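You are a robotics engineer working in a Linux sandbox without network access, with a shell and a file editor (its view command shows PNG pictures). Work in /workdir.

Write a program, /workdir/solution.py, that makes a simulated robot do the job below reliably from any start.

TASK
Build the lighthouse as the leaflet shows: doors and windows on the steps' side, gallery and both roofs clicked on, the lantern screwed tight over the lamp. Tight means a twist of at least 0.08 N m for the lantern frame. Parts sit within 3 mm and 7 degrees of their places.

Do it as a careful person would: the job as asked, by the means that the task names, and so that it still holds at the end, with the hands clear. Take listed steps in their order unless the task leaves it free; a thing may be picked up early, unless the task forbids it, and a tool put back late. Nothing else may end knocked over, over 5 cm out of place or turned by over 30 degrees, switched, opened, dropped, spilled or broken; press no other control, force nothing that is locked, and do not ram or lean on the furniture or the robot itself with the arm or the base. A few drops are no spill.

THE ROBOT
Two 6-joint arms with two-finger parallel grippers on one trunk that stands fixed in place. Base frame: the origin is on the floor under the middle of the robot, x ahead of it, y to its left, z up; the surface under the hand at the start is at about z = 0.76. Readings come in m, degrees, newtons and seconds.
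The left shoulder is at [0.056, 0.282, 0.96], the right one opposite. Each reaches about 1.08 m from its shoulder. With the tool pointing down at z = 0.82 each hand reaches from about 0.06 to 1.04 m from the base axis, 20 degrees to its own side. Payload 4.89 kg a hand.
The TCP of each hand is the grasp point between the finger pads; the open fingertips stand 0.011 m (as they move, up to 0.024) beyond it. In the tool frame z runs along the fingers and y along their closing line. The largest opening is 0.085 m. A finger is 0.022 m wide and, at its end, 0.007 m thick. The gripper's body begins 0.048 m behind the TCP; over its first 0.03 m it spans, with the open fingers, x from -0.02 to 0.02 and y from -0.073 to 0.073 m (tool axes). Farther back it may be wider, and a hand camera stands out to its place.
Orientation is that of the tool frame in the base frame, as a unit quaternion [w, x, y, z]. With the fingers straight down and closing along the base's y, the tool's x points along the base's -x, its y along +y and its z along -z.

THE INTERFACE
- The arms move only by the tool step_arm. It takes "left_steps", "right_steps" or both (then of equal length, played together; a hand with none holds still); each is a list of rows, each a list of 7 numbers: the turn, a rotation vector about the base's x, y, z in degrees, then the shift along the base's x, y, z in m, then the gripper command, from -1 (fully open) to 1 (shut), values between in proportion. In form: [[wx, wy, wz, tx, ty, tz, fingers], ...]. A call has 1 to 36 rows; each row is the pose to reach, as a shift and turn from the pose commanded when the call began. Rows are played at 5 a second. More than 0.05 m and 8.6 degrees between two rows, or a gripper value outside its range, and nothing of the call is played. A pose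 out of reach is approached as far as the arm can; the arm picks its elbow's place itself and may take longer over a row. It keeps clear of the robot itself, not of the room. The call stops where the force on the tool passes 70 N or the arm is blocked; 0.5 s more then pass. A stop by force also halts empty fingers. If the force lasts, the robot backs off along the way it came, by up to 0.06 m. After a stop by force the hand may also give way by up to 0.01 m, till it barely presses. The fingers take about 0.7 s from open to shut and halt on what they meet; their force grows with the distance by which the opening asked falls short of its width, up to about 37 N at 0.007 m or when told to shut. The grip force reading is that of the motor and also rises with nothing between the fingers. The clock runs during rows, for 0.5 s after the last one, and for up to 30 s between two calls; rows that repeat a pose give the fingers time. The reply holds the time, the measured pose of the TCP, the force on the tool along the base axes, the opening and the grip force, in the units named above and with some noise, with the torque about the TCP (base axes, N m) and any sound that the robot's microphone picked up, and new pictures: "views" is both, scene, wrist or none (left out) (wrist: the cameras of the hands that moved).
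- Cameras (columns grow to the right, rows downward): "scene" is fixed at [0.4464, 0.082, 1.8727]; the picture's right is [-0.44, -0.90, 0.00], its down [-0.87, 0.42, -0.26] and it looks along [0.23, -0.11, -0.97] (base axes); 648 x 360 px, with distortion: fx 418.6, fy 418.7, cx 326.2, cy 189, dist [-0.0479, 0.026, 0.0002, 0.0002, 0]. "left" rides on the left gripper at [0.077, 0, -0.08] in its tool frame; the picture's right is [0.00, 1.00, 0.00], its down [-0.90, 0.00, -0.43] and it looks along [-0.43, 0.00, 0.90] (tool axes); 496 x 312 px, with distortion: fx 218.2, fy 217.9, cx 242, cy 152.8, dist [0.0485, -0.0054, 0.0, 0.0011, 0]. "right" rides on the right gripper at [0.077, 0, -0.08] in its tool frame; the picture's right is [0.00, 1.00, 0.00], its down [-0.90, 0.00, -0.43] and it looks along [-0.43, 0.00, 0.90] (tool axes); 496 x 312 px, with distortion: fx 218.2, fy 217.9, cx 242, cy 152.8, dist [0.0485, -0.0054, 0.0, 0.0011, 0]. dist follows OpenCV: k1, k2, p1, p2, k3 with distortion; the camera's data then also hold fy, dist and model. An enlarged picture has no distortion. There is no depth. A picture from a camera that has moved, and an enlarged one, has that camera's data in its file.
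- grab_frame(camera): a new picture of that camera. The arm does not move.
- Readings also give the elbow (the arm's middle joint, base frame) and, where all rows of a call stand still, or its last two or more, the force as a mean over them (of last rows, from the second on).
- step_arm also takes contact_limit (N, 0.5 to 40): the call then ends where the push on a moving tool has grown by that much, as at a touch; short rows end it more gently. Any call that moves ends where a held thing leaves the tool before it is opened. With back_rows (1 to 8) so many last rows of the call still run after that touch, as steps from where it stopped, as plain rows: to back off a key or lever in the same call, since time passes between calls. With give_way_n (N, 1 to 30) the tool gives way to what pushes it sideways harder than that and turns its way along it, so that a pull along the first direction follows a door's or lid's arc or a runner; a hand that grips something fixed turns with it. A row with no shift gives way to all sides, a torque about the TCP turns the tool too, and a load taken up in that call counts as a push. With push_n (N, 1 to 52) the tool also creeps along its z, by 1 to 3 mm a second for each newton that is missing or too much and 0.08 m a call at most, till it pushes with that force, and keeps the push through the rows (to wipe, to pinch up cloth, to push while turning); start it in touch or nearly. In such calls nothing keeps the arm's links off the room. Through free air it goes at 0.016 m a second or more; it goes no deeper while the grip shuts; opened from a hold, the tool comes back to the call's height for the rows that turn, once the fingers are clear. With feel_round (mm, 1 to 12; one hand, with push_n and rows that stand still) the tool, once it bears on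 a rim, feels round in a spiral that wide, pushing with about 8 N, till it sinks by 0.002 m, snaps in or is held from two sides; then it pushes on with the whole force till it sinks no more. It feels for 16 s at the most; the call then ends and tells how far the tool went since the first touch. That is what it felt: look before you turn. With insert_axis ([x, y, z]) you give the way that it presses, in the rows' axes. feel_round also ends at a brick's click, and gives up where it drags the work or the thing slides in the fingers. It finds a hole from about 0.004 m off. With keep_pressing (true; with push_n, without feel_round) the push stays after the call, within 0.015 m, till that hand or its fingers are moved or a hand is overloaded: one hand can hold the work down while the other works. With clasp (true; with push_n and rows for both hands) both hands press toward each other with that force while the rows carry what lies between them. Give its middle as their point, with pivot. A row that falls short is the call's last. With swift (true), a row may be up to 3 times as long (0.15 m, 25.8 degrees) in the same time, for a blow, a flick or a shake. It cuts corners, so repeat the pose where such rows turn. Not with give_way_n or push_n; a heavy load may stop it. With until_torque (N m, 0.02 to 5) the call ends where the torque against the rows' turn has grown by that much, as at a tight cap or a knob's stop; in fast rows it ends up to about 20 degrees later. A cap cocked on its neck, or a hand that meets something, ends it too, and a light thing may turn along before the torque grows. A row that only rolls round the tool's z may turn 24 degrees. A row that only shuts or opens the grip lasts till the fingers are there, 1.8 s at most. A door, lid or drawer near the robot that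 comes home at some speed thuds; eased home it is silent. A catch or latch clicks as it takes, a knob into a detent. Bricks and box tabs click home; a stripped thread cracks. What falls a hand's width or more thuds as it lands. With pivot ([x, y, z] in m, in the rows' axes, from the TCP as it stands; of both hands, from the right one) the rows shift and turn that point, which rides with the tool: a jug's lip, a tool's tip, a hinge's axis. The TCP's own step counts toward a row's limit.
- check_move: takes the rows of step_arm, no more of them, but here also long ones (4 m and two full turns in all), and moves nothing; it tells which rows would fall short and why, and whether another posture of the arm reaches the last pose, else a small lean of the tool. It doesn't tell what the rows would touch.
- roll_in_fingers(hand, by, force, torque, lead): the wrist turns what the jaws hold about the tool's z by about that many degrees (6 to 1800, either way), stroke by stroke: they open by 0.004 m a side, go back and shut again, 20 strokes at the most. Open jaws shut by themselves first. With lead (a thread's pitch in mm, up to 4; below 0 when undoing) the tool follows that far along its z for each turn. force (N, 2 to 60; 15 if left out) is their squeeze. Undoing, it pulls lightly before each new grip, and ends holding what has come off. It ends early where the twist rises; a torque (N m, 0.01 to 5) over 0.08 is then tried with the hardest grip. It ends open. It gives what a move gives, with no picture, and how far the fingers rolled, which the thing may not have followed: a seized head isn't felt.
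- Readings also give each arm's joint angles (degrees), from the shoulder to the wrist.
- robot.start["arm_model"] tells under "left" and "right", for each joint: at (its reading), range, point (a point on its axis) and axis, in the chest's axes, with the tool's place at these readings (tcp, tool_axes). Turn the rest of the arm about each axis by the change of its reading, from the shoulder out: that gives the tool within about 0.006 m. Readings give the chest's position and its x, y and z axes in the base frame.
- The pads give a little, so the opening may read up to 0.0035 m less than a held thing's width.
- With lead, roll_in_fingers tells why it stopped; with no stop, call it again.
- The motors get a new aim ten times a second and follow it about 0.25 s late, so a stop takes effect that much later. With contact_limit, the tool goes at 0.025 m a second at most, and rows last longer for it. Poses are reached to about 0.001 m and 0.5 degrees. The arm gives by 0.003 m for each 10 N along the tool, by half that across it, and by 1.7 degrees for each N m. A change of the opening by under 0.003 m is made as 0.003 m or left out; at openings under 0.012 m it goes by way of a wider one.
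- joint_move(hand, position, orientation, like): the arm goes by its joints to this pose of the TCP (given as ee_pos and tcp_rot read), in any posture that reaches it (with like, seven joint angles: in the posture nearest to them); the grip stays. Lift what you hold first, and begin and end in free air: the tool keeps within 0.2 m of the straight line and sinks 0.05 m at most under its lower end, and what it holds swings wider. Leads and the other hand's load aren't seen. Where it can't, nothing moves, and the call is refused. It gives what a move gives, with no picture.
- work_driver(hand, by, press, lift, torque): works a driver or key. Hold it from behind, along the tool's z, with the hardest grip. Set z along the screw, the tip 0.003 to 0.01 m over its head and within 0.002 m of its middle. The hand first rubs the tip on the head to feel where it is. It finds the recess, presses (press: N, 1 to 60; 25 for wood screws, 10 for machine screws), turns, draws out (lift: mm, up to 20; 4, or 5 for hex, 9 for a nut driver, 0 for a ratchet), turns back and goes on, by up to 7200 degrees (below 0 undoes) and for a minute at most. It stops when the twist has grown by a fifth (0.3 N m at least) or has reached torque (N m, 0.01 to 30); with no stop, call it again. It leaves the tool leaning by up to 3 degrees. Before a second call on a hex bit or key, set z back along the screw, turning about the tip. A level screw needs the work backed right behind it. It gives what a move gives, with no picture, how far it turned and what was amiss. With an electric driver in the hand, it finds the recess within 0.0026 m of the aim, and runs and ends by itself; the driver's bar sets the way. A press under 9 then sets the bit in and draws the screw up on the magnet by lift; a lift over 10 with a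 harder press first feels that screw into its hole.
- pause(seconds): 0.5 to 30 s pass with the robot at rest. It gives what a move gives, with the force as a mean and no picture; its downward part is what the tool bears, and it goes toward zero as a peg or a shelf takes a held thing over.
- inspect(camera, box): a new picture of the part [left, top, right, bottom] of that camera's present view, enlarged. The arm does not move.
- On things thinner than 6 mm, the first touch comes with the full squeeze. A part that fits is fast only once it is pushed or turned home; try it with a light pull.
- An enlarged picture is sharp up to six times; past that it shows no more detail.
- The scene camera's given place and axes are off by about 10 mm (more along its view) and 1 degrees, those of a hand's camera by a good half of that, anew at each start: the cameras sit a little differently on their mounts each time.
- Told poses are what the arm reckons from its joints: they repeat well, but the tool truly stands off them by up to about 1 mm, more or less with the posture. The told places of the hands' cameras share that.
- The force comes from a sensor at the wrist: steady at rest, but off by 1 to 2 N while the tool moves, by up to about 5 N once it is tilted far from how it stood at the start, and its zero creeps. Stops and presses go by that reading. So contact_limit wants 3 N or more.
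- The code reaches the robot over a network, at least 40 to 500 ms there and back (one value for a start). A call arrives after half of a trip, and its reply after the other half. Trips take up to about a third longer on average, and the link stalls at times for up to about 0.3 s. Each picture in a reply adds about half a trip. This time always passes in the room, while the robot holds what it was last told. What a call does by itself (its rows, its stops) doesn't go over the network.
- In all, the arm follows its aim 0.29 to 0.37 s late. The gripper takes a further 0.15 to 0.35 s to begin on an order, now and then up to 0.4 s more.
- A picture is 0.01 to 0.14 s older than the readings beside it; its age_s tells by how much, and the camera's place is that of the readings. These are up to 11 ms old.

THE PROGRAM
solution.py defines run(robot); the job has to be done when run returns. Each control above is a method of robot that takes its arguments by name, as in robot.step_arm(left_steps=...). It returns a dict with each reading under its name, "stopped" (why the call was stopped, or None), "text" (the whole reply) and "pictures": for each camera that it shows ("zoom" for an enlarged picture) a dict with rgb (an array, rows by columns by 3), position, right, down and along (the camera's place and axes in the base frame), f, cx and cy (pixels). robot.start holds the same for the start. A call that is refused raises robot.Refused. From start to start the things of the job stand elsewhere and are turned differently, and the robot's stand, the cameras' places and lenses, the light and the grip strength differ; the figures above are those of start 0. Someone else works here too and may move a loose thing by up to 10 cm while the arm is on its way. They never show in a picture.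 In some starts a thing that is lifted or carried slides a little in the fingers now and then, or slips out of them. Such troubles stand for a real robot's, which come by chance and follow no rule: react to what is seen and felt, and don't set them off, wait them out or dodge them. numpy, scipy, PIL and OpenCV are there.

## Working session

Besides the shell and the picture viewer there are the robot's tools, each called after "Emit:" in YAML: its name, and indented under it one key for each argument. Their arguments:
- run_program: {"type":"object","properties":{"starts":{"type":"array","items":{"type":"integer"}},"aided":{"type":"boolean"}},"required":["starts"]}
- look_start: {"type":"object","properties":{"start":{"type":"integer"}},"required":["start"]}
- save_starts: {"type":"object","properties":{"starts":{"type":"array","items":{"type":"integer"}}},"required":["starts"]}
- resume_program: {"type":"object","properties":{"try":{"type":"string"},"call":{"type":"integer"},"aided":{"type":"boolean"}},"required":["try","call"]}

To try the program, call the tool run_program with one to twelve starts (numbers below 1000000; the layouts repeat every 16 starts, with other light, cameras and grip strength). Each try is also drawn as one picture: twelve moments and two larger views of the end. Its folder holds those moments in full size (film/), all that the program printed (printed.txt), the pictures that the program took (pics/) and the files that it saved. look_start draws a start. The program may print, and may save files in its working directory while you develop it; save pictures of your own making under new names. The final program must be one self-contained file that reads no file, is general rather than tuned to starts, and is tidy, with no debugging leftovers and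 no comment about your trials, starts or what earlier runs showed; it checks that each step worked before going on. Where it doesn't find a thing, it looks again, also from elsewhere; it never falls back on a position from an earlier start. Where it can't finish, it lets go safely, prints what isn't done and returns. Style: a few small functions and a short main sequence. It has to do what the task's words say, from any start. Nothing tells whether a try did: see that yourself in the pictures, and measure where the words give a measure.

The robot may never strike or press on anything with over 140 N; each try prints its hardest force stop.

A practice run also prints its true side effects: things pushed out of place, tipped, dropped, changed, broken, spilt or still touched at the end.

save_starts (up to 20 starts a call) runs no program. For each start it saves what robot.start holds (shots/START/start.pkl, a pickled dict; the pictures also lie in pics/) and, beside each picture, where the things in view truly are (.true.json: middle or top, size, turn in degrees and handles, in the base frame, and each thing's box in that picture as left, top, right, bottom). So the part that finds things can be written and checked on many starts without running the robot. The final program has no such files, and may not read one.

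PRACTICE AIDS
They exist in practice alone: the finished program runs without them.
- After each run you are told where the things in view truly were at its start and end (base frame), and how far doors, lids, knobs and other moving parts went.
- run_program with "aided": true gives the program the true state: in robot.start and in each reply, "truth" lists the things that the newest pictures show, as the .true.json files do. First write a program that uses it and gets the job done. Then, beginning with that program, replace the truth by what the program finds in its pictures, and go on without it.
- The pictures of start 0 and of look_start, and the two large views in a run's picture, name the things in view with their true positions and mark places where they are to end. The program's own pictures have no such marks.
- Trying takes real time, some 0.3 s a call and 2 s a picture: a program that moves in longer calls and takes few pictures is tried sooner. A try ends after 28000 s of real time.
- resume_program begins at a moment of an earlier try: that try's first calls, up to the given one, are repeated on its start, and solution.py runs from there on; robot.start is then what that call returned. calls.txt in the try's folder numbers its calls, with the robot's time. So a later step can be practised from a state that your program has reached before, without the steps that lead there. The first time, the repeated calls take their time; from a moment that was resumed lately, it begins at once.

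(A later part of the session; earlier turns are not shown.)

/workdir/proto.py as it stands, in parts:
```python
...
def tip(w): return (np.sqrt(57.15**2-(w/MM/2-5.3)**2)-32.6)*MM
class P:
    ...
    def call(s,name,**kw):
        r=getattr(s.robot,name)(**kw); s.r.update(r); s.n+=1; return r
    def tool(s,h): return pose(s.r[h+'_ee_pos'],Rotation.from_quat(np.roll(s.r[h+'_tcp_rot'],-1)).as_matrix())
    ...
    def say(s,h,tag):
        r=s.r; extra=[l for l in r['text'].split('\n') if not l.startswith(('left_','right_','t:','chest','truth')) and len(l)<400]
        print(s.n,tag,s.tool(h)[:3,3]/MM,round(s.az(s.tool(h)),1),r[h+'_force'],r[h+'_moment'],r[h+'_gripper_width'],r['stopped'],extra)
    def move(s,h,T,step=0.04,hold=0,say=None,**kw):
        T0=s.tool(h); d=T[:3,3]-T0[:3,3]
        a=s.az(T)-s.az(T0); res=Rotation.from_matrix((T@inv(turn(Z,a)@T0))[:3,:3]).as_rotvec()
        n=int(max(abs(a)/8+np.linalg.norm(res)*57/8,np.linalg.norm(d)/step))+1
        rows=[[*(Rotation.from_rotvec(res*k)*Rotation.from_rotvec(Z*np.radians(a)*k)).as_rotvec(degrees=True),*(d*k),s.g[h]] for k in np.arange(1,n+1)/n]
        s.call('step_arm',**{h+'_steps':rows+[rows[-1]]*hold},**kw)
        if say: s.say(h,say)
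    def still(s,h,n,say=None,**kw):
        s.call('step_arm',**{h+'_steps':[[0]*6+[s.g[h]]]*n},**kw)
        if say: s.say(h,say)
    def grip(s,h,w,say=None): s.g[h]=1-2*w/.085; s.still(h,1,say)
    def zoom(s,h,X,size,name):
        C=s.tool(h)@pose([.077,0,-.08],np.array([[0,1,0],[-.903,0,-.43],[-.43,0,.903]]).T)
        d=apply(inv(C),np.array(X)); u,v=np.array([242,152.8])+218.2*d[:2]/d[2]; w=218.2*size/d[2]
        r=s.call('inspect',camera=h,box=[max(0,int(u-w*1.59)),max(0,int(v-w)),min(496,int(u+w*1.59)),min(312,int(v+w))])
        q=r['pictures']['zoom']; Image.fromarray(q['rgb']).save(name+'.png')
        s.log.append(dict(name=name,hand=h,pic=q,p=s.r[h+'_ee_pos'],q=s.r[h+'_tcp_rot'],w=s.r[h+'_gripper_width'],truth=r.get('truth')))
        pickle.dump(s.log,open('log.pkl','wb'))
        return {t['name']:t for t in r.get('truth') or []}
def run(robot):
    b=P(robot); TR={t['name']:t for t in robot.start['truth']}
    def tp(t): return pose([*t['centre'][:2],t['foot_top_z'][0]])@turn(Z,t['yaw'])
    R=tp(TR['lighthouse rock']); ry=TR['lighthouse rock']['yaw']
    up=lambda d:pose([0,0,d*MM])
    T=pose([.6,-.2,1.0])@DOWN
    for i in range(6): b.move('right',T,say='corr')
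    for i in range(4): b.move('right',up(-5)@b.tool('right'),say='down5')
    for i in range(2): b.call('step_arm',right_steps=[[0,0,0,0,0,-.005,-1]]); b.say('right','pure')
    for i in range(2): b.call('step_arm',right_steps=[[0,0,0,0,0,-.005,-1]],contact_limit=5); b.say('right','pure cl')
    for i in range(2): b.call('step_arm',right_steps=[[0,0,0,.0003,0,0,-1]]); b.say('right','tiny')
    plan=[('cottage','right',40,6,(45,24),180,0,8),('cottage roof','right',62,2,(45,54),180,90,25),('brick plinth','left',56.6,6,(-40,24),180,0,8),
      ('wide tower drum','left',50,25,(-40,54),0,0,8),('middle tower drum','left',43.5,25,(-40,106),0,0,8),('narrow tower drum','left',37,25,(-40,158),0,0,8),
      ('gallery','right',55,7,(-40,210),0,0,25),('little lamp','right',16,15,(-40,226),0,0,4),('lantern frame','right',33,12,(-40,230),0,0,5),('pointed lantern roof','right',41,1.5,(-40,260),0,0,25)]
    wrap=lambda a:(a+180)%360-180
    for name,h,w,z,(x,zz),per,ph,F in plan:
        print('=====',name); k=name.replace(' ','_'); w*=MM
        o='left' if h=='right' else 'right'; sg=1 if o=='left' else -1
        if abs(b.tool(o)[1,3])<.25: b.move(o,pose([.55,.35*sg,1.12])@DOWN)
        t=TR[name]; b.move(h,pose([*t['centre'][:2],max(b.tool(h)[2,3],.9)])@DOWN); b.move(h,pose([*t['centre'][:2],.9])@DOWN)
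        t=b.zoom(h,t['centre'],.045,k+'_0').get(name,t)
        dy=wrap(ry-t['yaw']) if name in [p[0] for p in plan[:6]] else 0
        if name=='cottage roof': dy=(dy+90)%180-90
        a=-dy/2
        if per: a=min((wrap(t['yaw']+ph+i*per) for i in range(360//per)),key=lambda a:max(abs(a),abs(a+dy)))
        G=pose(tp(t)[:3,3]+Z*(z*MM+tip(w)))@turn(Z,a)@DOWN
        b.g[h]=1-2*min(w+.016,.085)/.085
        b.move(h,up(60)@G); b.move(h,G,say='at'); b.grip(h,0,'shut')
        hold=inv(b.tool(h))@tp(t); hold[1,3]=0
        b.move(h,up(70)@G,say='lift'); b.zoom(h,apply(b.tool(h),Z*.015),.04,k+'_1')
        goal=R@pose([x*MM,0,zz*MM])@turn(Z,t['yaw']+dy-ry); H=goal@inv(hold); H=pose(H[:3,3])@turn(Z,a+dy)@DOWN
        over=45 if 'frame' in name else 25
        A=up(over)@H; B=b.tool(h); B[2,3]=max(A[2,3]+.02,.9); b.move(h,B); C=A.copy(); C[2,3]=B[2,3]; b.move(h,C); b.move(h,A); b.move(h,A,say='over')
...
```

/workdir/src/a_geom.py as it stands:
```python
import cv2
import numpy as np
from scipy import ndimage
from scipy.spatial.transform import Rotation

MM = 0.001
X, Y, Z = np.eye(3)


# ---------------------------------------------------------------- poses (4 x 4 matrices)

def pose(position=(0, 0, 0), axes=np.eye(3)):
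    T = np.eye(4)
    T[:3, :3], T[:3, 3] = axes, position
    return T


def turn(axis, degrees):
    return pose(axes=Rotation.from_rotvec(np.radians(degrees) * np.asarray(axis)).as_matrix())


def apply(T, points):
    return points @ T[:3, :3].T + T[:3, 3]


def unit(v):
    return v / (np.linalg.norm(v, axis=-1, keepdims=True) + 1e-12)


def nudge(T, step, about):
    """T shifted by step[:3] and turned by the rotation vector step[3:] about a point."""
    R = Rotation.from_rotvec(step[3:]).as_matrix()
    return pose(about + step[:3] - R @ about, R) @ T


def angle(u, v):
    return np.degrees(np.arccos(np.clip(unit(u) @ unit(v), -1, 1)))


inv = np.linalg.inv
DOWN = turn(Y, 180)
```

View /workdir/v/a.png

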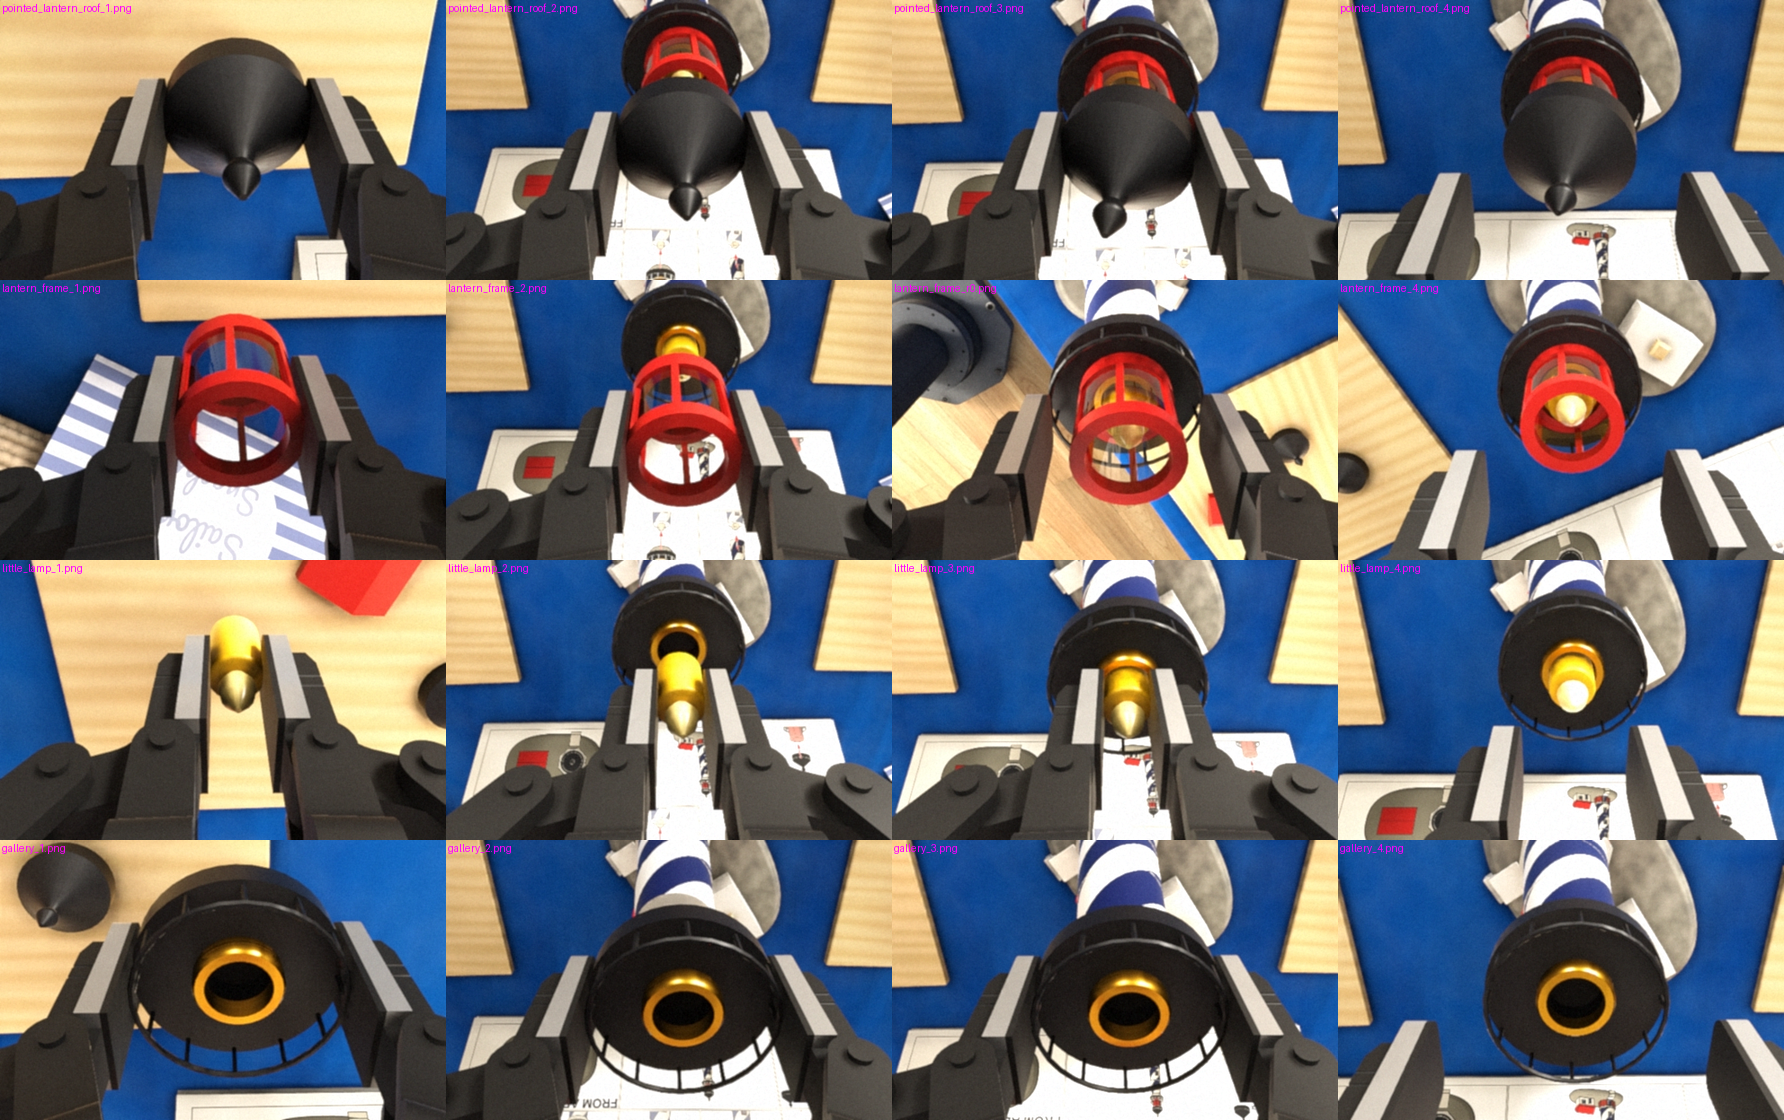

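View /workdir/v/b.png

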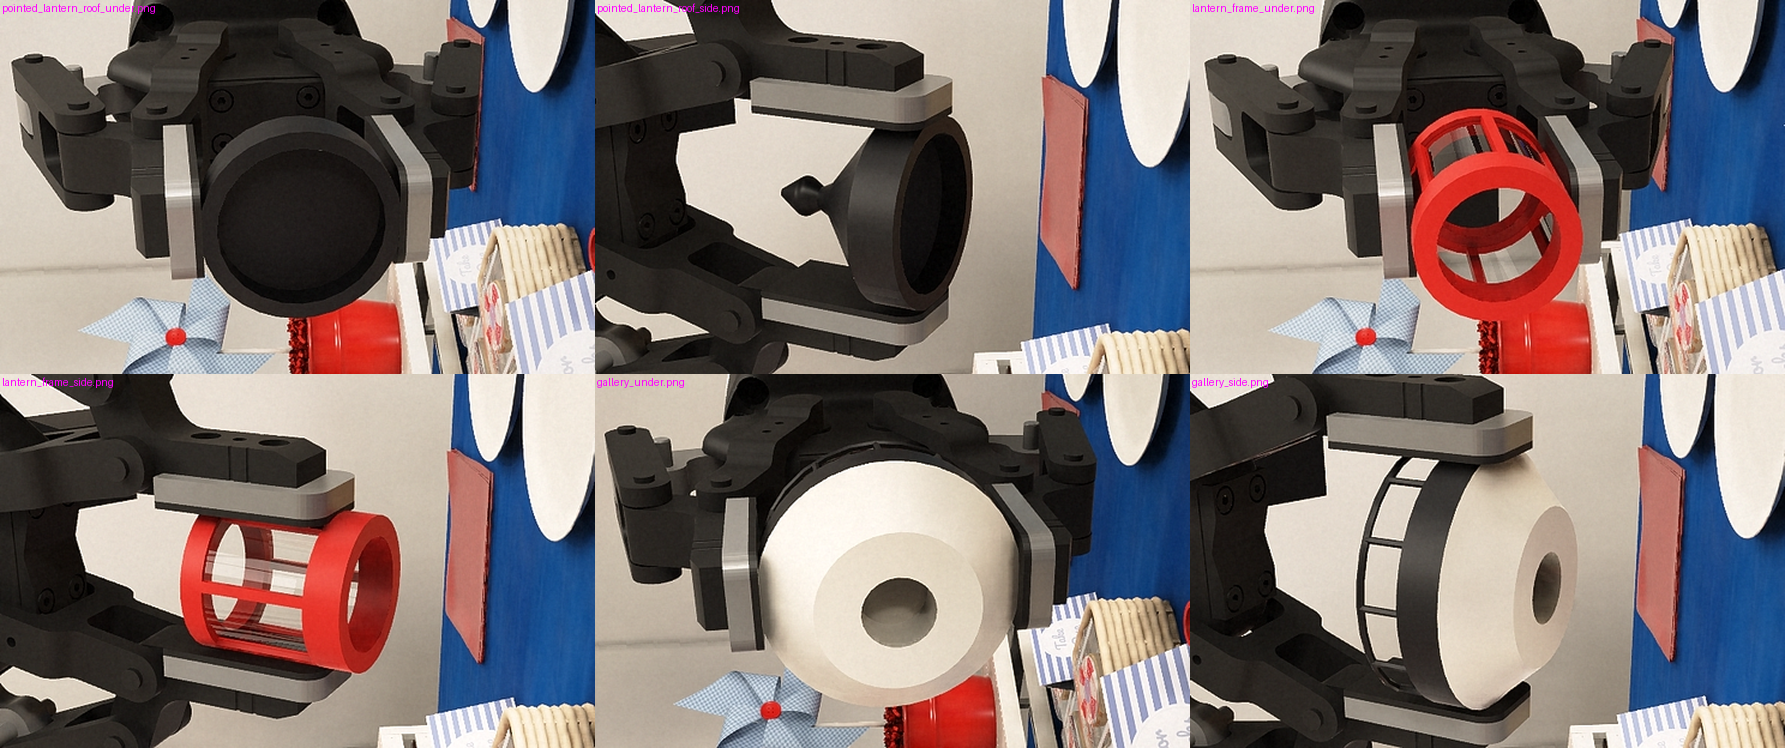

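```bash
cd /workdir; python3 - <<'E'
s=open('proto.py').read()
s=s[:s.index('def run(robot)')].replace("if not l.startswith(('left_','right_','t:','chest','truth'))","if not l.startswith(('left','right','t:','chest','truth','stopped'))").replace("r['stopped'],extra","(r['stopped'] or '')[:60],extra")
open('proto_lib.py','w').write(s)
open('expA.py','w').write('''
def run(robot):
    b=P(robot); h='right'; up=lambda d:pose([0,0,d*MM]); b.g[h]=1-2*.048/.085
    def tr(k):
        t=b.zoom(h,apply(b.tool(h),Z*.03),.05,k); print('   ',k,[(n[:6],t[n]['yaw']) for n in ('brick plinth','wide tower drum','middle tower drum','narrow tower drum','gallery','lantern frame')],t['lantern frame']['centre'],t['pointed lantern roof']['centre'],t['pointed lantern roof']['tilt']); return t
    p=b.tool(h)[:3,3]
    b.move(h,pose(p)@turn(Z,40)@DOWN); b.grip(h,0,'shut'); b.still(h,4,'zero')
    for i in range(14):
        b.call('step_arm',right_steps=[[0,0,-4,0,0,0,1]]+[[0,0,-8,0,0,0,1]]*5); b.say(h,'t'); tr(f'a{i}')
    b.grip(h,.07,'open'); t=tr('b')
    G=pose([*t['gallery']['centre'][:2],.97+.027])@turn(Z,-30)@DOWN
    b.move(h,G,say='at'); b.grip(h,0,'shut')
    for i in range(6):
        b.call('step_arm',right_steps=[[0,0,4,0,0,0,1]]*3); b.say(h,'back'); tr(f'c{i}')
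    b.call('step_arm',right_steps=[[0,0,-7,0,0,0,1]]*3); b.say(h,'fwd'); 
    b.grip(h,.07,'open'); b.move(h,up(70)@b.tool(h)); t=tr('d')
    c=t['pointed lantern roof']['centre']; G=pose([*c[:2],.769+.0015+tip(.041)])@DOWN
    b.move(h,pose([*c[:2],b.tool(h)[2,3]])@DOWN); b.move(h,G); b.grip(h,0,'shut'); b.move(h,up(300)@G)
    f=t['lantern frame']['centre']; H=pose([f[0]+.0018,f[1]-.001,1.026+.0015+tip(.041)])@DOWN
    b.move(h,up(20)@H); b.move(h,up(2)@H,say='over'); tr('e')
    b.still(h,10,'feel',push_n=25,feel_round=4); tr('f')
    b.still(h,10,'push',push_n=30); tr('g')
    b.call('step_arm',right_steps=[[0,0,0,0,0,.001*i,1] for i in range(1,8)],contact_limit=3); b.say(h,'pull'); tr('h')
    b.grip(h,.055,'open'); b.move(h,up(50)@b.tool(h)); tr('i')
''')
E
cat src/a_geom.py proto_lib.py expA.py > solution.py
```

```text
(no output)
```

Emit:
resume_program:
  try: "007_start0"
  call: 207
  aided: true

```text
start 0: the program ran to its end; ended at 567 s after 67 calls; force stops 0; side effects: none; picture: runs/008_start0/film.png
truly, at the start (base frame, m): lighthouse rock middle [0.702, 0.063, 0.778], turned 33.0 degrees; brick plinth middle [0.74, 0.389, 0.79], turned -65.0 degrees; wide tower drum middle [0.735, 0.285, 0.801], turned -121.0 degrees; middle tower drum middle [0.638, 0.277, 0.801], turned -159.0 degrees; narrow tower drum middle [0.648, 0.496, 0.8], turned -102.0 degrees; little lamp middle [0.657, -0.347, 0.787], turned 44.0 degrees; cottage middle [0.735, -0.408, 0.788], turned 125.0 degrees; gallery middle [0.718, -0.148, 0.782], turned 119.0 degrees; lantern frame middle [0.812, -0.393, 0.787], turned -173.0 degrees; pointed lantern roof middle [0.734, -0.221, 0.787], turned 16.0 degrees; cottage roof middle [0.727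, -0.32, 0.781], turned 157.0 degrees; lighthouse parts board middle [0.708, -0.285, 0.764], turned -88.0 degrees; lighthouse parts board middle [0.696, 0.363, 0.764], turned -91.0 degrees; striped menu card middle [0.927, -0.404, 0.799], turned -121.0 degrees; wrapped lifebuoy biscuit middle [0.944, -0.537, 0.831], turned -119.0 degrees
truly, at the end (base frame, m): lighthouse rock middle [0.702, 0.063, 0.778], turned 33.0 degrees; brick plinth middle [0.667, 0.042, 0.805], turned 32.0 degrees; wide tower drum middle [0.667, 0.042, 0.846], turned 34.0 degrees; middle tower drum middle [0.667, 0.042, 0.898], turned 38.0 degrees; narrow tower drum middle [0.667, 0.042, 0.949], turned 35.0 degrees; little lamp middle [0.667, 0.042, 1.002], turned 10.0 degrees; cottage middle [0.738, 0.089, 0.803], turned 33.0 degrees; gallery middle [0.667, 0.042, 0.983], turned 88.0 degrees; lantern frame middle [0.667, 0.042, 1.008], turned 157.0 degrees; pointed lantern roof middle [0.671, 0.037, 1.041], turned 15.0 degrees; cottage roof middle [0.645, -0.281, 0.781], turned 156.0 degrees; lighthouse parts board middle [0.696, 0.363, 0.764], turned -91.0 degrees; leaflet middle [0.98, 0.03, 0.893], turned -90.0 degrees; striped menu card middle [0.944, 0.406, 0.802], turned -55.0 degrees
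, 152.0)] [0.667, 0.042, 1.008] [0.734, -0.221, 0.787] 0
42 back [666.7  41.9 997.7] -14.1 [0.1, 0.2, -0.3] [-0.05, -0.01, 0.01] 0.0538  []
    c3 [('brick ', 30.0), ('wide t', 29.0), ('middle', 30.0), ('narrow', 34.0), ('galler', 87.0), ('lanter', 156.0)] [0.667, 0.042, 1.008] [0.734, -0.221, 0.787] 0
44 back [666.7  42.  997.7] -10.2 [0.2, 0.8, -0.5] [-0.09, 0.01, 0.01] 0.0538  []
    c4 [('brick ', 30.0), ('wide t', 30.0), ('middle', 34.0), ('narrow', 38.0), ('galler', 91.0), ('lanter', 160.0)] [0.667, 0.042, 1.008] [0.734, -0.221, 0.787] 0
46 back [666.7  42.1 997.7] -6.0 [0.3, 0.7, -0.2] [-0.11, 0.01, -0.01] 0.0538  []
    c5 [('brick ', 32.0), ('wide t', 34.0), ('middle', 38.0), ('narrow', 42.0), ('galler', 95.0), ('lanter', 164.0)] [0.667, 0.042, 1.008] [0.734, -0.221, 0.787] 0
48 fwd [666.7  42.1 997.7] -12.9 [0.2, 0.4, -0.2] [-0.06, -0.02, 0.0] 0.0538  []
49 open [666.7  42.1 997.7] -12.9 [0.0, 0.3, -0.4] [-0.03, -0.01, 0.0] 0.0698  []
    d [('brick ', 32.0), ('wide t', 34.0), ('middle', 38.0), ('narrow', 35.0), ('galler', 88.0), ('lanter', 157.0)] [0.667, 0.042, 1.008] [0.734, -0.221, 0.787] 0
54 shut [ 734.3 -220.5  792.6] -0.0 [0.0, 0.1, 0.4] [-0.03, -0.02, 0.0] 0.041  []
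57 over [ 669.1   40.3 1052.8] -0.0 [0.1, 0.2, -0.3] [-0.02, -0.01, 0.02] 0.041  []
    e [('brick ', 32.0), ('wide t', 34.0), ('middle', 38.0), ('narrow', 35.0), ('galler', 88.0), ('lanter', 157.0)] [0.667, 0.042, 1.008] [0.669, 0.04, 1.047] 0
59 feel [ 668.4   39.8 1049.4] -0.6 [0.7, 1.0, 6.4] [0.06, 0.03, -0.02] 0.041  ['the right tool went since the first touch: [-0.0005, -0.0008, 0.0]']
    f [('brick ', 32.0), ('wide t', 35.0), ('middle', 38.0), ('narrow', 36.0), ('galler', 89.0), ('lanter', 158.0)] [0.666, 0.042, 1.008] [0.669, 0.04, 1.044] 2
61 push [ 668.4   39.3 1042. ] -0.1 [0.8, -0.1, 28.3] [-0.05, 0.04, -0.01] 0.0413  []
    g [('brick ', 32.0), ('wide t', 34.0), ('middle', 38.0), ('narrow', 35.0), ('galler', 88.0), ('lanter', 157.0)] [0.667, 0.042, 1.008] [0.671, 0.037, 1.04] 14
63 pull [ 669.    39.7 1042.2] -0.1 [0.7, 0.6, 18.2] [-0.1, 0.03, -0.02] 0.0413  []
    h [('brick ', 32.0), ('wide t', 34.0), ('middle', 38.0), ('narrow', 35.0), ('galler', 88.0), ('lanter', 157.0)] [0.667, 0.042, 1.008] [0.672, 0.037, 1.041] 14
65 open [ 668.9   39.5 1041.4] -0.1 [0.2, 0.6, 0.1] [-0.1, 0.03, -0.02] 0.055  []
    i [('brick ', 32.0), ('wide t', 34.0), ('middle', 38.0), ('narrow', 35.0), ('galler', 88.0), ('lanter', 157.0)] [0.667, 0.042, 1.008] [0.671, 0.037, 1.041] 14
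```

```bash
cd /workdir; cat $(ls -d runs/* | tail -1)/printed.txt | cut -c1-300
```

```text
2 shut [ 668.1   42.5 1026.7] 40.1 [0.0, 0.3, -0.1] [-0.07, -0.03, 0.01] 0.0324  []
3 zero [ 668.1   42.5 1026.7] 40.1 [-0.1, 0.1, -0.2] [-0.03, -0.04, 0.0] 0.0324  []
4 t [ 668.1   42.6 1026.7] 32.3 [0.4, 0.4, 0.2] [-0.08, 0.04, 0.01] 0.0324  []
    a0 [('brick ', 32.0), ('wide t', 30.0), ('middle', 26.0), ('narrow', 22.0), ('galler', 107.0), ('lanter', -119.0)] [0.668, 0.042, 1.008] [0.734, -0.221, 0.787] 0
6 t [ 668.1   42.6 1026.7] 24.2 [-0.1, 0.5, -0.2] [-0.09, -0.01, 0.02] 0.0324  []
    a1 [('brick ', 32.0), ('wide t', 30.0), ('middle', 26.0), ('narrow', 22.0), ('galler', 107.0), ('lanter', -127.0)] [0.668, 0.042, 1.008] [0.734, -0.221, 0.787] 0
8 t [ 668.    42.6 1026.6] 16.2 [-0.3, 0.1, -0.4] [-0.02, -0.06, 0.02] 0.0324  []
    a2 [('brick ', 32.0), ('wide t', 29.0), ('middle', 26.0), ('narrow', 22.0), ('galler', 107.0), ('lanter', -135.0)] [0.668, 0.042, 1.008] [0.734, -0.221, 0.787] 0
10 t [ 668.    42.6 1026.6] 8.1 [0.1, 0.2, -0.6] [-0.06, 0.02, -0.01] 0.0324  []
    a3 [('brick ', 32.0), ('wide t', 29.0), ('middle', 25.0), ('narrow', 21.0), ('galler', 106.0), ('lanter', -143.0)] [0.668, 0.042, 1.008] [0.734, -0.221, 0.787] 0
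12 t [ 668.    42.6 1026.6] 0.2 [-0.1, 0.4, -0.1] [-0.06, -0.02, 0.01] 0.0324  []
    a4 [('brick ', 32.0), ('wide t', 29.0), ('middle', 25.0), ('narrow', 21.0), ('galler', 106.0), ('lanter', -151.0)] [0.668, 0.042, 1.008] [0.734, -0.221, 0.787] 0
14 t [ 667.9   42.7 1026.6] -7.7 [0.0, 0.6, -0.2] [-0.1, 0.01, 0.01] 0.0324  []
    a5 [('brick ', 32.0), ('wide t', 28.0), ('middle', 24.0), ('narrow', 20.0), ('galler', 105.0), ('lanter', -159.0)] [0.668, 0.042, 1.008] [0.734, -0.221, 0.787] 0
16 t [ 668.1   42.6 1026.6] -15.7 [-0.4, 0.3, -0.3] [-0.02, 0.04, 0.04] 0.0324  []
    a6 [('brick ', 29.0), ('wide t', 25.0), ('middle', 21.0), ('narrow', 17.0), ('galler', 102.0), ('lanter', -167.0)] [0.668, 0.042, 1.008] [0.734, -0.221, 0.787] 0
18 t [ 668.2   42.5 1026.6] -23.5 [-0.3, 0.8, -0.3] [-0.05, 0.08, 0.06] 0.0324  []
    a7 [('brick ', 29.0), ('wide t', 25.0), ('middle', 21.0), ('narrow', 16.0), ('galler', 101.0), ('lanter', -175.0)] [0.668, 0.042, 1.008] [0.734, -0.221, 0.787] 0
20 t [ 667.8   42.7 1026.5] -31.6 [-0.1, 0.5, -0.1] [-0.05, 0.06, 0.09] 0.0324  []
    a8 [('brick ', 29.0), ('wide t', 25.0), ('middle', 21.0), ('narrow', 16.0), ('galler', 98.0), ('lanter', 177.0)] [0.668, 0.042, 1.008] [0.734, -0.221, 0.787] 0
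22 t [ 668.    42.6 1026.5] -39.8 [-0.3, 0.2, -0.3] [-0.04, 0.02, 0.08] 0.0324  []
    a9 [('brick ', 29.0), ('wide t', 25.0), ('middle', 21.0), ('narrow', 16.0), ('galler', 94.0), ('lanter', 169.0)] [0.668, 0.042, 1.008] [0.734, -0.221, 0.787] 0
24 t [ 667.9   42.6 1026.5] -47.6 [0.1, 0.7, -0.3] [-0.13, 0.04, 0.08] 0.0324  []
    a10 [('brick ', 29.0), ('wide t', 25.0), ('middle', 20.0), ('narrow', 16.0), ('galler', 89.0), ('lanter', 161.0)] [0.668, 0.042, 1.008] [0.734, -0.221, 0.787] 0
26 t [ 667.9   42.6 1026.5] -55.5 [-0.1, 0.3, 0.0] [-0.07, 0.0, 0.08] 0.0324  []
    a11 [('brick ', 29.0), ('wide t', 25.0), ('middle', 20.0), ('narrow', 16.0), ('galler', 84.0), ('lanter', 153.0)] [0.668, 0.042, 1.008] [0.734, -0.221, 0.787] 0
28 t [ 668.2   42.4 1026.5] -63.7 [0.1, 0.1, -0.2] [-0.09, -0.02, 0.07] 0.0324  []
    a12 [('brick ', 29.0), ('wide t', 25.0), ('middle', 20.0), ('narrow', 16.0), ('galler', 77.0), ('lanter', 145.0)] [0.668, 0.042, 1.008] [0.734, -0.221, 0.787] 0
30 t [ 668.1   42.5 1026.5] -71.8 [-0.1, 0.3, -0.5] [-0.09, -0.01, 0.07] 0.0324  []
    a13 [('brick ', 29.0), ('wide t', 25.0), ('middle', 20.0), ('narrow', 16.0), ('galler', 69.0), ('lanter', 138.0)] [0.668, 0.042, 1.008] [0.734, -0.221, 0.787] 0
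32 open [ 668.1   42.5 1026.5] -71.8 [-0.1, 0.5, -0.6] [-0.09, -0.01, -0.01] 0.0698  []
    b [('brick ', 29.0), ('wide t', 26.0), ('middle', 22.0), ('narrow', 18.0), ('galler', 71.0), ('lanter', 140.0)] [0.667, 0.042, 1.008] [0.734, -0.221, 0.787] 0
34 at [666.7  41.7 997.5] -29.7 [0.0, 0.4, 0.3] [-0.06, -0.02, -0.02] 0.0698  []
35 shut [666.8  41.8 997.7] -29.8 [0.2, 0.7, 0.2] [-0.07, -0.01, 0.0] 0.0538  []
36 back [666.7  41.9 997.6] -26.0 [-0.1, 0.6, 2.5] [-0.06, 0.07, -0.01] 0.0538  []
    c0 [('brick ', 29.0), ('wide t', 26.0), ('middle', 22.0), ('narrow', 22.0), ('galler', 75.0), ('lanter', 144.0)] [0.667, 0.042, 1.008] [0.734, -0.221, 0.787] 0
38 back [666.7  41.9 997.7] -22.0 [0.1, 0.6, -0.2] [-0.09, 0.02, 0.0] 0.0538  []
    c1 [('brick ', 29.0), ('wide t', 26.0), ('middle', 25.0), ('narrow', 26.0), ('galler', 79.0), ('lanter', 148.0)] [0.667, 0.042, 1.008] [0.734, -0.221, 0.787] 0
40 back [666.7  41.9 997.7] -18.2 [0.0, 0.6, 0.1] [-0.07, -0.05, 0.0] 0.0538  []
    c2 [('brick ', 30.0), ('wide t', 26.0), ('middle', 26.0), ('narrow', 30.0), ('galler', 83.0), ('lanter', 152.0)] [0.667, 0.042, 1.008] [0.734, -0.221, 0.787] 0
42 back [666.7  41.9 997.7] -14.1 [0.1, 0.2, -0.3] [-0.05, -0.01, 0.01] 0.0538  []
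    c3 [('brick ', 30.0), ('wide t', 29.0), ('middle', 30.0), ('narrow', 34.0), ('galler', 87.0), ('lanter', 156.0)] [0.667, 0.042, 1.008] [0.734, -0.221, 0.787] 0
44 back [666.7  42.  997.7] -10.2 [0.2, 0.8, -0.5] [-0.09, 0.01, 0.01] 0.0538  []
    c4 [('brick ', 30.0), ('wide t', 30.0), ('middle', 34.0), ('narrow', 38.0), ('galler', 91.0), ('lanter', 160.0)] [0.667, 0.042, 1.008] [0.734, -0.221, 0.787] 0
46 back [666.7  42.1 997.7] -6.0 [0.3, 0.7, -0.2] [-0.11, 0.01, -0.01] 0.0538  []
    c5 [('brick ', 32.0), ('wide t', 34.0), ('middle', 38.0), ('narrow', 42.0), ('galler', 95.0), ('lanter', 164.0)] [0.667, 0.042, 1.008] [0.734, -0.221, 0.787] 0
48 fwd [666.7  42.1 997.7] -12.9 [0.2, 0.4, -0.2] [-0.06, -0.02, 0.0] 0.0538  []
49 open [666.7  42.1 997.7] -12.9 [0.0, 0.3, -0.4] [-0.03, -0.01, 0.0] 0.0698  []
    d [('brick ', 32.0), ('wide t', 34.0), ('middle', 38.0), ('narrow', 35.0), ('galler', 88.0), ('lanter', 157.0)] [0.667, 0.042, 1.008] [0.734, -0.221, 0.787] 0
54 shut [ 734.3 -220.5  792.6] -0.0 [0.0, 0.1, 0.4] [-0.03, -0.02, 0.0] 0.041  []
57 over [ 669.1   40.3 1052.8] -0.0 [0.1, 0.2, -0.3] [-0.02, -0.01, 0.02] 0.041  []
    e [('brick ', 32.0), ('wide t', 34.0), ('middle', 38.0), ('narrow', 35.0), ('galler', 88.0), ('lanter', 157.0)] [0.667, 0.042, 1.008] [0.669, 0.04, 1.047] 0
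59 feel [ 668.4   39.8 1049.4] -0.6 [0.7, 1.0, 6.4] [0.06, 0.03, -0.02] 0.041  ['the right tool went since the first touch: [-0.0005, -0.0008, 0.0]']
    f [('brick ', 32.0), ('wide t', 35.0), ('middle', 38.0), ('narrow', 36.0), ('galler', 89.0), ('lanter', 158.0)] [0.666, 0.042, 1.008] [0.669, 0.04, 1.044] 2
61 push [ 668.4   39.3 1042. ] -0.1 [0.8, -0.1, 28.3] [-0.05, 0.04, -0.01] 0.0413  []
    g [('brick ', 32.0), ('wide t', 34.0), ('middle', 38.0), ('narrow', 35.0), ('galler', 88.0), ('lanter', 157.0)] [0.667, 0.042, 1.008] [0.671, 0.037, 1.04] 14
63 pull [ 669.    39.7 1042.2] -0.1 [0.7, 0.6, 18.2] [-0.1, 0.03, -0.02] 0.0413  []
    h [('brick ', 32.0), ('wide t', 34.0), ('middle', 38.0), ('narrow', 35.0), ('galler', 88.0), ('lanter', 157.0)] [0.667, 0.042, 1.008] [0.672, 0.037, 1.041] 14
65 open [ 668.9   39.5 1041.4] -0.1 [0.2, 0.6, 0.1] [-0.1, 0.03, -0.02] 0.055  []
    i [('brick ', 32.0), ('wide t', 34.0), ('middle', 38.0), ('narrow', 35.0), ('galler', 88.0), ('lanter', 157.0)] [0.667, 0.042, 1.008] [0.671, 0.037, 1.041] 14
```

```bash
cd /workdir
cat > expB.py <<'E'

def run(robot):
    b=P(robot); h='right'; up=lambda d:pose([0,0,d*MM]); b.g[h]=1-2*.048/.085
    def tr(k):
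        t=b.zoom(h,apply(b.tool(h),Z*.03),.05,k); print('   ',k,'rel',(t['lantern frame']['yaw']-t['gallery']['yaw'])%360,[(n[:6],t[n]['yaw']) for n in ('narrow tower drum','gallery')],t['lantern frame']['centre'],t['pointed lantern roof']['centre'],t['pointed lantern roof']['tilt']); return t
    p=b.tool(h)[:3,3]
    b.move(h,pose(p)@turn(Z,80)@DOWN); b.grip(h,0,'shut'); b.still(h,6,'zero')
    b.call('step_arm',right_steps=[[0,0,-8*i,0,0,0,1] for i in range(1,15)]); b.say(h,'t'); tr('a')
    b.still(h,6,'rest')
    for i in range(2):
        b.call('step_arm',right_steps=[[0,0,0,0,0,0,1]]*8+[[0,0,-4*i,0,0,0,1] for i in range(1,6)]+[[0,0,-20,0,0,0,1]]*4,push_n=30); b.say(h,'pushturn'); tr(f'b{i}')
    b.grip(h,.05,'open'); b.move(h,pose(p)@turn(Z,40)@DOWN)
    G=pose([.6675,.0425+.012,.97+.0155])@turn(X,-90)@turn(Z,90)@DOWN
    b.g['left']=-1
    r=b.call('joint_move',hand='left',position=list(G[:3,3]+[0,.15,.05]),orientation=list(np.roll(Rotation.from_matrix(G[:3,:3]).as_quat(),1))); print(b.r['left_joint angles'])
    def shift(d,n): b.call('step_arm',left_steps=[[0,0,0,*(d*k/n),b.g['left']] for k in range(1,n+1)]); b.say('left','L')
    shift(G[:3,3]+[0,.07,0]-b.tool('left')[:3,3],4); shift(G[:3,3]-b.tool('left')[:3,3],4); b.grip('left',0,'Lshut'); b.zoom('left',G[:3,3],.06,'left')
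    b.grip(h,0,'shut'); b.still(h,6,'zero')
    for i in range(8):
        b.call('step_arm',right_steps=[[0,0,-4,0,0,0,1]]+[[0,0,-8,0,0,0,1]]*5); b.say(h,'t')
        if i%2: tr(f'c{i}')
        if b.r['right_moment'][2]>.4: break
    b.grip(h,.05,'open'); b.grip('left',.085,'Lopen'); shift(np.array([0,.15,0]),5)
    b.move(h,up(70)@b.tool(h)); t=tr('d')
    c=t['pointed lantern roof']['centre']; G=pose([*c[:2],.769+.0015+tip(.041)])@DOWN
    b.move(h,pose([*c[:2],b.tool(h)[2,3]])@DOWN); b.move(h,G); b.grip(h,0,'shut'); b.move(h,up(300)@G)
    f=t['lantern frame']['centre']; H=pose([f[0],f[1],1.026+.0015+tip(.041)])@DOWN
    b.move(h,up(20)@H); b.move(h,up(4)@H,say='over'); t=tr('e')
    d=np.subtract(t['lantern frame']['centre'],t['pointed lantern roof']['centre'])
    b.call('step_arm',right_steps=[[0,0,0,d[0],d[1],-.002*i,1] for i in range(1,8)],contact_limit=3); b.say(h,'touch')
    b.still(h,6,'push',push_n=6); tr('f')
    b.still(h,6,'push',push_n=12)
    b.still(h,6,'push',push_n=25); tr('g')
E
cat src/a_geom.py proto_lib.py expB.py > solution.py
```

```text
(no output)
```

Emit:
resume_program:
  try: "007_start0"
  call: 207
  aided: true

```text
start 0: the program ran to its end; ended at 535 s after 38 calls; force stops 0; side effects: lh dome is still touched; picture: runs/009_start0/film.png
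truly, at the start (base frame, m): lighthouse rock middle [0.702, 0.063, 0.778], turned 33.0 degrees; brick plinth middle [0.74, 0.389, 0.79], turned -65.0 degrees; wide tower drum middle [0.735, 0.285, 0.801], turned -121.0 degrees; middle tower drum middle [0.638, 0.277, 0.801], turned -159.0 degrees; narrow tower drum middle [0.648, 0.496, 0.8], turned -102.0 degrees; little lamp middle [0.657, -0.347, 0.787], turned 44.0 degrees; cottage middle [0.735, -0.408, 0.788], turned 125.0 degrees; gallery middle [0.718, -0.148, 0.782], turned 119.0 degrees; lantern frame middle [0.812, -0.393, 0.787], turned -173.0 degrees; pointed lantern roof middle [0.734, -0.221, 0.787], turned 16.0 degrees; cottage roof middle [0.727, -0.32, 0.781], turned 157.0 degrees; lighthouse parts board middle [0.708, -0.285, 0.764], turned -88.0 degrees; lighthouse parts board middle [0.696, 0.363, 0.764], turned -91.0 degrees; striped menu card middle [0.927, -0.404, 0.799], turned -121.0 degrees; wrapped lifebuoy biscuit middle [0.944, -0.537, 0.831], turned -119.0 degrees
truly, at the end (base frame, m): lighthouse rock middle [0.702, 0.063, 0.778], turned 33.0 degrees; brick plinth middle [0.667, 0.043, 0.805], turned 35.0 degrees; wide tower drum middle [0.667, 0.043, 0.846], turned 37.0 degrees; middle tower drum middle [0.667, 0.043, 0.898], turned 39.0 degrees; narrow tower drum middle [0.667, 0.042, 0.949], turned 40.0 degrees; little lamp middle [0.667, 0.042, 1.001], turned -9.0 degrees; cottage middle [0.738, 0.089, 0.803], turned 33.0 degrees; gallery middle [0.667, 0.042, 0.983], turned 74.0 degrees; lantern frame middle [0.667, 0.042, 1.008], turned 143.0 degrees; pointed lantern roof middle [0.666, 0.045, 1.041], turned 15.0 degrees; cottage roof middle [0.645, -0.281, 0.781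], turned 156.0 degrees; lighthouse parts board middle [0.696, 0.363, 0.764], turned -91.0 degrees; leaflet middle [0.98, 0.03, 0.893], turned -90.0 degrees; striped menu card middle [0.944, 0.406, 0.802], turned -55.0 degrees; lighthouse parts board middle [0.708, -0.285, 0.764], turned -88.0 degrees; wrapped sailboat biscuit middle [1.036, 0.403, 0.831], turned -54.0 degrees
0.0] [-0.08, -0.03, -0.01] 0.0328  []
4 t [ 668.3   42.3 1027.1] -31.0 [0.4, 0.0, 0.4] [-0.08, 0.0, 0.41] 0.0312  []
    a rel 69.0 [('narrow', 12.0), ('galler', 80.0)] [0.666, 0.043, 1.008] [0.734, -0.221, 0.787] 0
6 rest [ 668.3   42.3 1027. ] -31.6 [0.5, 0.1, 0.5] [-0.09, 0.03, 0.07] 0.0312  []
7 pushturn [ 669.    42.4 1025.9] -51.4 [0.2, -2.1, 29.8] [-0.18, 0.11, 0.12] 0.0316  []
    b0 rel 69.0 [('narrow', 13.0), ('galler', 61.0)] [0.668, 0.044, 1.008] [0.734, -0.221, 0.787] 0
9 pushturn [ 668.6   42.  1026.1] -71.4 [-0.6, -2.1, 29.6] [-0.3, 0.17, 0.13] 0.0316  []
    b1 rel 69.0 [('narrow', 12.0), ('galler', 41.0)] [0.668, 0.044, 1.008] [0.734, -0.221, 0.787] 0
11 open [ 669.1   41.5 1026.6] -71.0 [-0.3, 0.5, -0.1] [-0.09, -0.06, 0.01] 0.0503  []
[-15.3, 35.0, 0.0, 81.3, 25.5, 15.3, -0.8]
14 L [666.8 124.3 985.8] -71.6 [-0.1, 2.6, -2.9] [-0.49, 0.19, -0.02] 0.085  []
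15 L [667.7  54.2 985. ] -45.0 [-0.3, 2.0, -2.3] [-0.43, 0.17, -0.01] 0.085  []
16 Lshut [672.   57.7 984.9] -171.7 [13.1, 9.6, -2.6] [-0.59, 0.42, 0.06] 0.0663  []
18 shut [ 663.8   40.7 1015.3] 39.5 [-13.6, -8.9, 10.7] [-0.31, -0.42, 0.16] 0.0538  []
19 zero [ 662.2   40.4 1017.9] 39.4 [-19.8, -10.2, 16.9] [-0.35, 0.13, 0.09] 0.0526  []
20 t [ 661.1   41.7 1018.4] 32.8 [-22.2, -9.0, 18.9] [-0.46, 0.2, 0.84] 0.0526  []
21 open [ 661.6   41.8 1016.6] 32.0 [-20.9, -8.0, 14.8] [-0.15, 0.22, 0.32] 0.0566  []
22 Lopen [679.5  58.5 983.7] -0.0 [-0.3, 2.7, -2.7] [-0.46, 0.18, 0.0] 0.085  []
23 L [667.  203.6 985. ] 90.1 [0.1, 2.0, -2.6] [-0.45, 0.16, -0.06] 0.085  []
    d rel 68.0 [('narrow', 40.0), ('galler', 75.0)] [0.667, 0.043, 1.008] [0.734, -0.221, 0.787] 0
28 shut [ 733.9 -221.   792.9] -0.2 [0.5, 0.4, 0.0] [-0.09, 0.04, 0.0] 0.041  []
31 over [ 667.5   42.1 1054.5] 0.2 [0.0, 0.5, -0.1] [-0.09, 0.0, 0.02] 0.041  []
    e rel 68.0 [('narrow', 40.0), ('galler', 75.0)] [0.667, 0.043, 1.008] [0.668, 0.042, 1.048] 0
33 touch [ 665.9   43.7 1050.4] 0.2 [0.3, 0.5, 0.8] [-0.08, 0.02, 0.01] 0.041 stopped in row 4 (right hand): the force on the tool changed []
34 push [ 666.3   43.5 1050.1] 0.2 [0.2, 0.2, 5.8] [-0.14, 0.05, 0.0] 0.041  []
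    f rel 68.0 [('narrow', 40.0), ('galler', 75.0)] [0.667, 0.042, 1.008] [0.666, 0.043, 1.044] 0
36 push [ 666.7   43.1 1049.9] 0.2 [-0.1, -0.2, 11.7] [-0.21, 0.06, 0.0] 0.041  []
37 push [ 666.3   43.  1046.3] 0.2 [0.6, -0.7, 23.6] [-0.4, 0.09, 0.01] 0.0413  []
    g rel 69.0 [('narrow', 40.0), ('galler', 74.0)] [0.667, 0.042, 1.008] [0.666, 0.045, 1.041] 9
```

```bash
cd /workdir; cat $(ls -d runs/* | tail -1)/printed.txt | cut -c1-300
```

```text
2 shut [ 668.    42.3 1026.9] 80.0 [-0.1, 0.5, 0.0] [-0.07, -0.01, 0.0] 0.0328  []
3 zero [ 668.    42.3 1026.9] 80.0 [-0.2, 0.5, 0.0] [-0.08, -0.03, -0.01] 0.0328  []
4 t [ 668.3   42.3 1027.1] -31.0 [0.4, 0.0, 0.4] [-0.08, 0.0, 0.41] 0.0312  []
    a rel 69.0 [('narrow', 12.0), ('galler', 80.0)] [0.666, 0.043, 1.008] [0.734, -0.221, 0.787] 0
6 rest [ 668.3   42.3 1027. ] -31.6 [0.5, 0.1, 0.5] [-0.09, 0.03, 0.07] 0.0312  []
7 pushturn [ 669.    42.4 1025.9] -51.4 [0.2, -2.1, 29.8] [-0.18, 0.11, 0.12] 0.0316  []
    b0 rel 69.0 [('narrow', 13.0), ('galler', 61.0)] [0.668, 0.044, 1.008] [0.734, -0.221, 0.787] 0
9 pushturn [ 668.6   42.  1026.1] -71.4 [-0.6, -2.1, 29.6] [-0.3, 0.17, 0.13] 0.0316  []
    b1 rel 69.0 [('narrow', 12.0), ('galler', 41.0)] [0.668, 0.044, 1.008] [0.734, -0.221, 0.787] 0
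11 open [ 669.1   41.5 1026.6] -71.0 [-0.3, 0.5, -0.1] [-0.09, -0.06, 0.01] 0.0503  []
[-15.3, 35.0, 0.0, 81.3, 25.5, 15.3, -0.8]
14 L [666.8 124.3 985.8] -71.6 [-0.1, 2.6, -2.9] [-0.49, 0.19, -0.02] 0.085  []
15 L [667.7  54.2 985. ] -45.0 [-0.3, 2.0, -2.3] [-0.43, 0.17, -0.01] 0.085  []
16 Lshut [672.   57.7 984.9] -171.7 [13.1, 9.6, -2.6] [-0.59, 0.42, 0.06] 0.0663  []
18 shut [ 663.8   40.7 1015.3] 39.5 [-13.6, -8.9, 10.7] [-0.31, -0.42, 0.16] 0.0538  []
19 zero [ 662.2   40.4 1017.9] 39.4 [-19.8, -10.2, 16.9] [-0.35, 0.13, 0.09] 0.0526  []
20 t [ 661.1   41.7 1018.4] 32.8 [-22.2, -9.0, 18.9] [-0.46, 0.2, 0.84] 0.0526  []
21 open [ 661.6   41.8 1016.6] 32.0 [-20.9, -8.0, 14.8] [-0.15, 0.22, 0.32] 0.0566  []
22 Lopen [679.5  58.5 983.7] -0.0 [-0.3, 2.7, -2.7] [-0.46, 0.18, 0.0] 0.085  []
23 L [667.  203.6 985. ] 90.1 [0.1, 2.0, -2.6] [-0.45, 0.16, -0.06] 0.085  []
    d rel 68.0 [('narrow', 40.0), ('galler', 75.0)] [0.667, 0.043, 1.008] [0.734, -0.221, 0.787] 0
28 shut [ 733.9 -221.   792.9] -0.2 [0.5, 0.4, 0.0] [-0.09, 0.04, 0.0] 0.041  []
31 over [ 667.5   42.1 1054.5] 0.2 [0.0, 0.5, -0.1] [-0.09, 0.0, 0.02] 0.041  []
    e rel 68.0 [('narrow', 40.0), ('galler', 75.0)] [0.667, 0.043, 1.008] [0.668, 0.042, 1.048] 0
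33 touch [ 665.9   43.7 1050.4] 0.2 [0.3, 0.5, 0.8] [-0.08, 0.02, 0.01] 0.041 stopped in row 4 (right hand): the force on the tool changed []
34 push [ 666.3   43.5 1050.1] 0.2 [0.2, 0.2, 5.8] [-0.14, 0.05, 0.0] 0.041  []
    f rel 68.0 [('narrow', 40.0), ('galler', 75.0)] [0.667, 0.042, 1.008] [0.666, 0.043, 1.044] 0
36 push [ 666.7   43.1 1049.9] 0.2 [-0.1, -0.2, 11.7] [-0.21, 0.06, 0.0] 0.041  []
37 push [ 666.3   43.  1046.3] 0.2 [0.6, -0.7, 23.6] [-0.4, 0.09, 0.01] 0.0413  []
    g rel 69.0 [('narrow', 40.0), ('galler', 74.0)] [0.667, 0.042, 1.008] [0.666, 0.045, 1.041] 9
```

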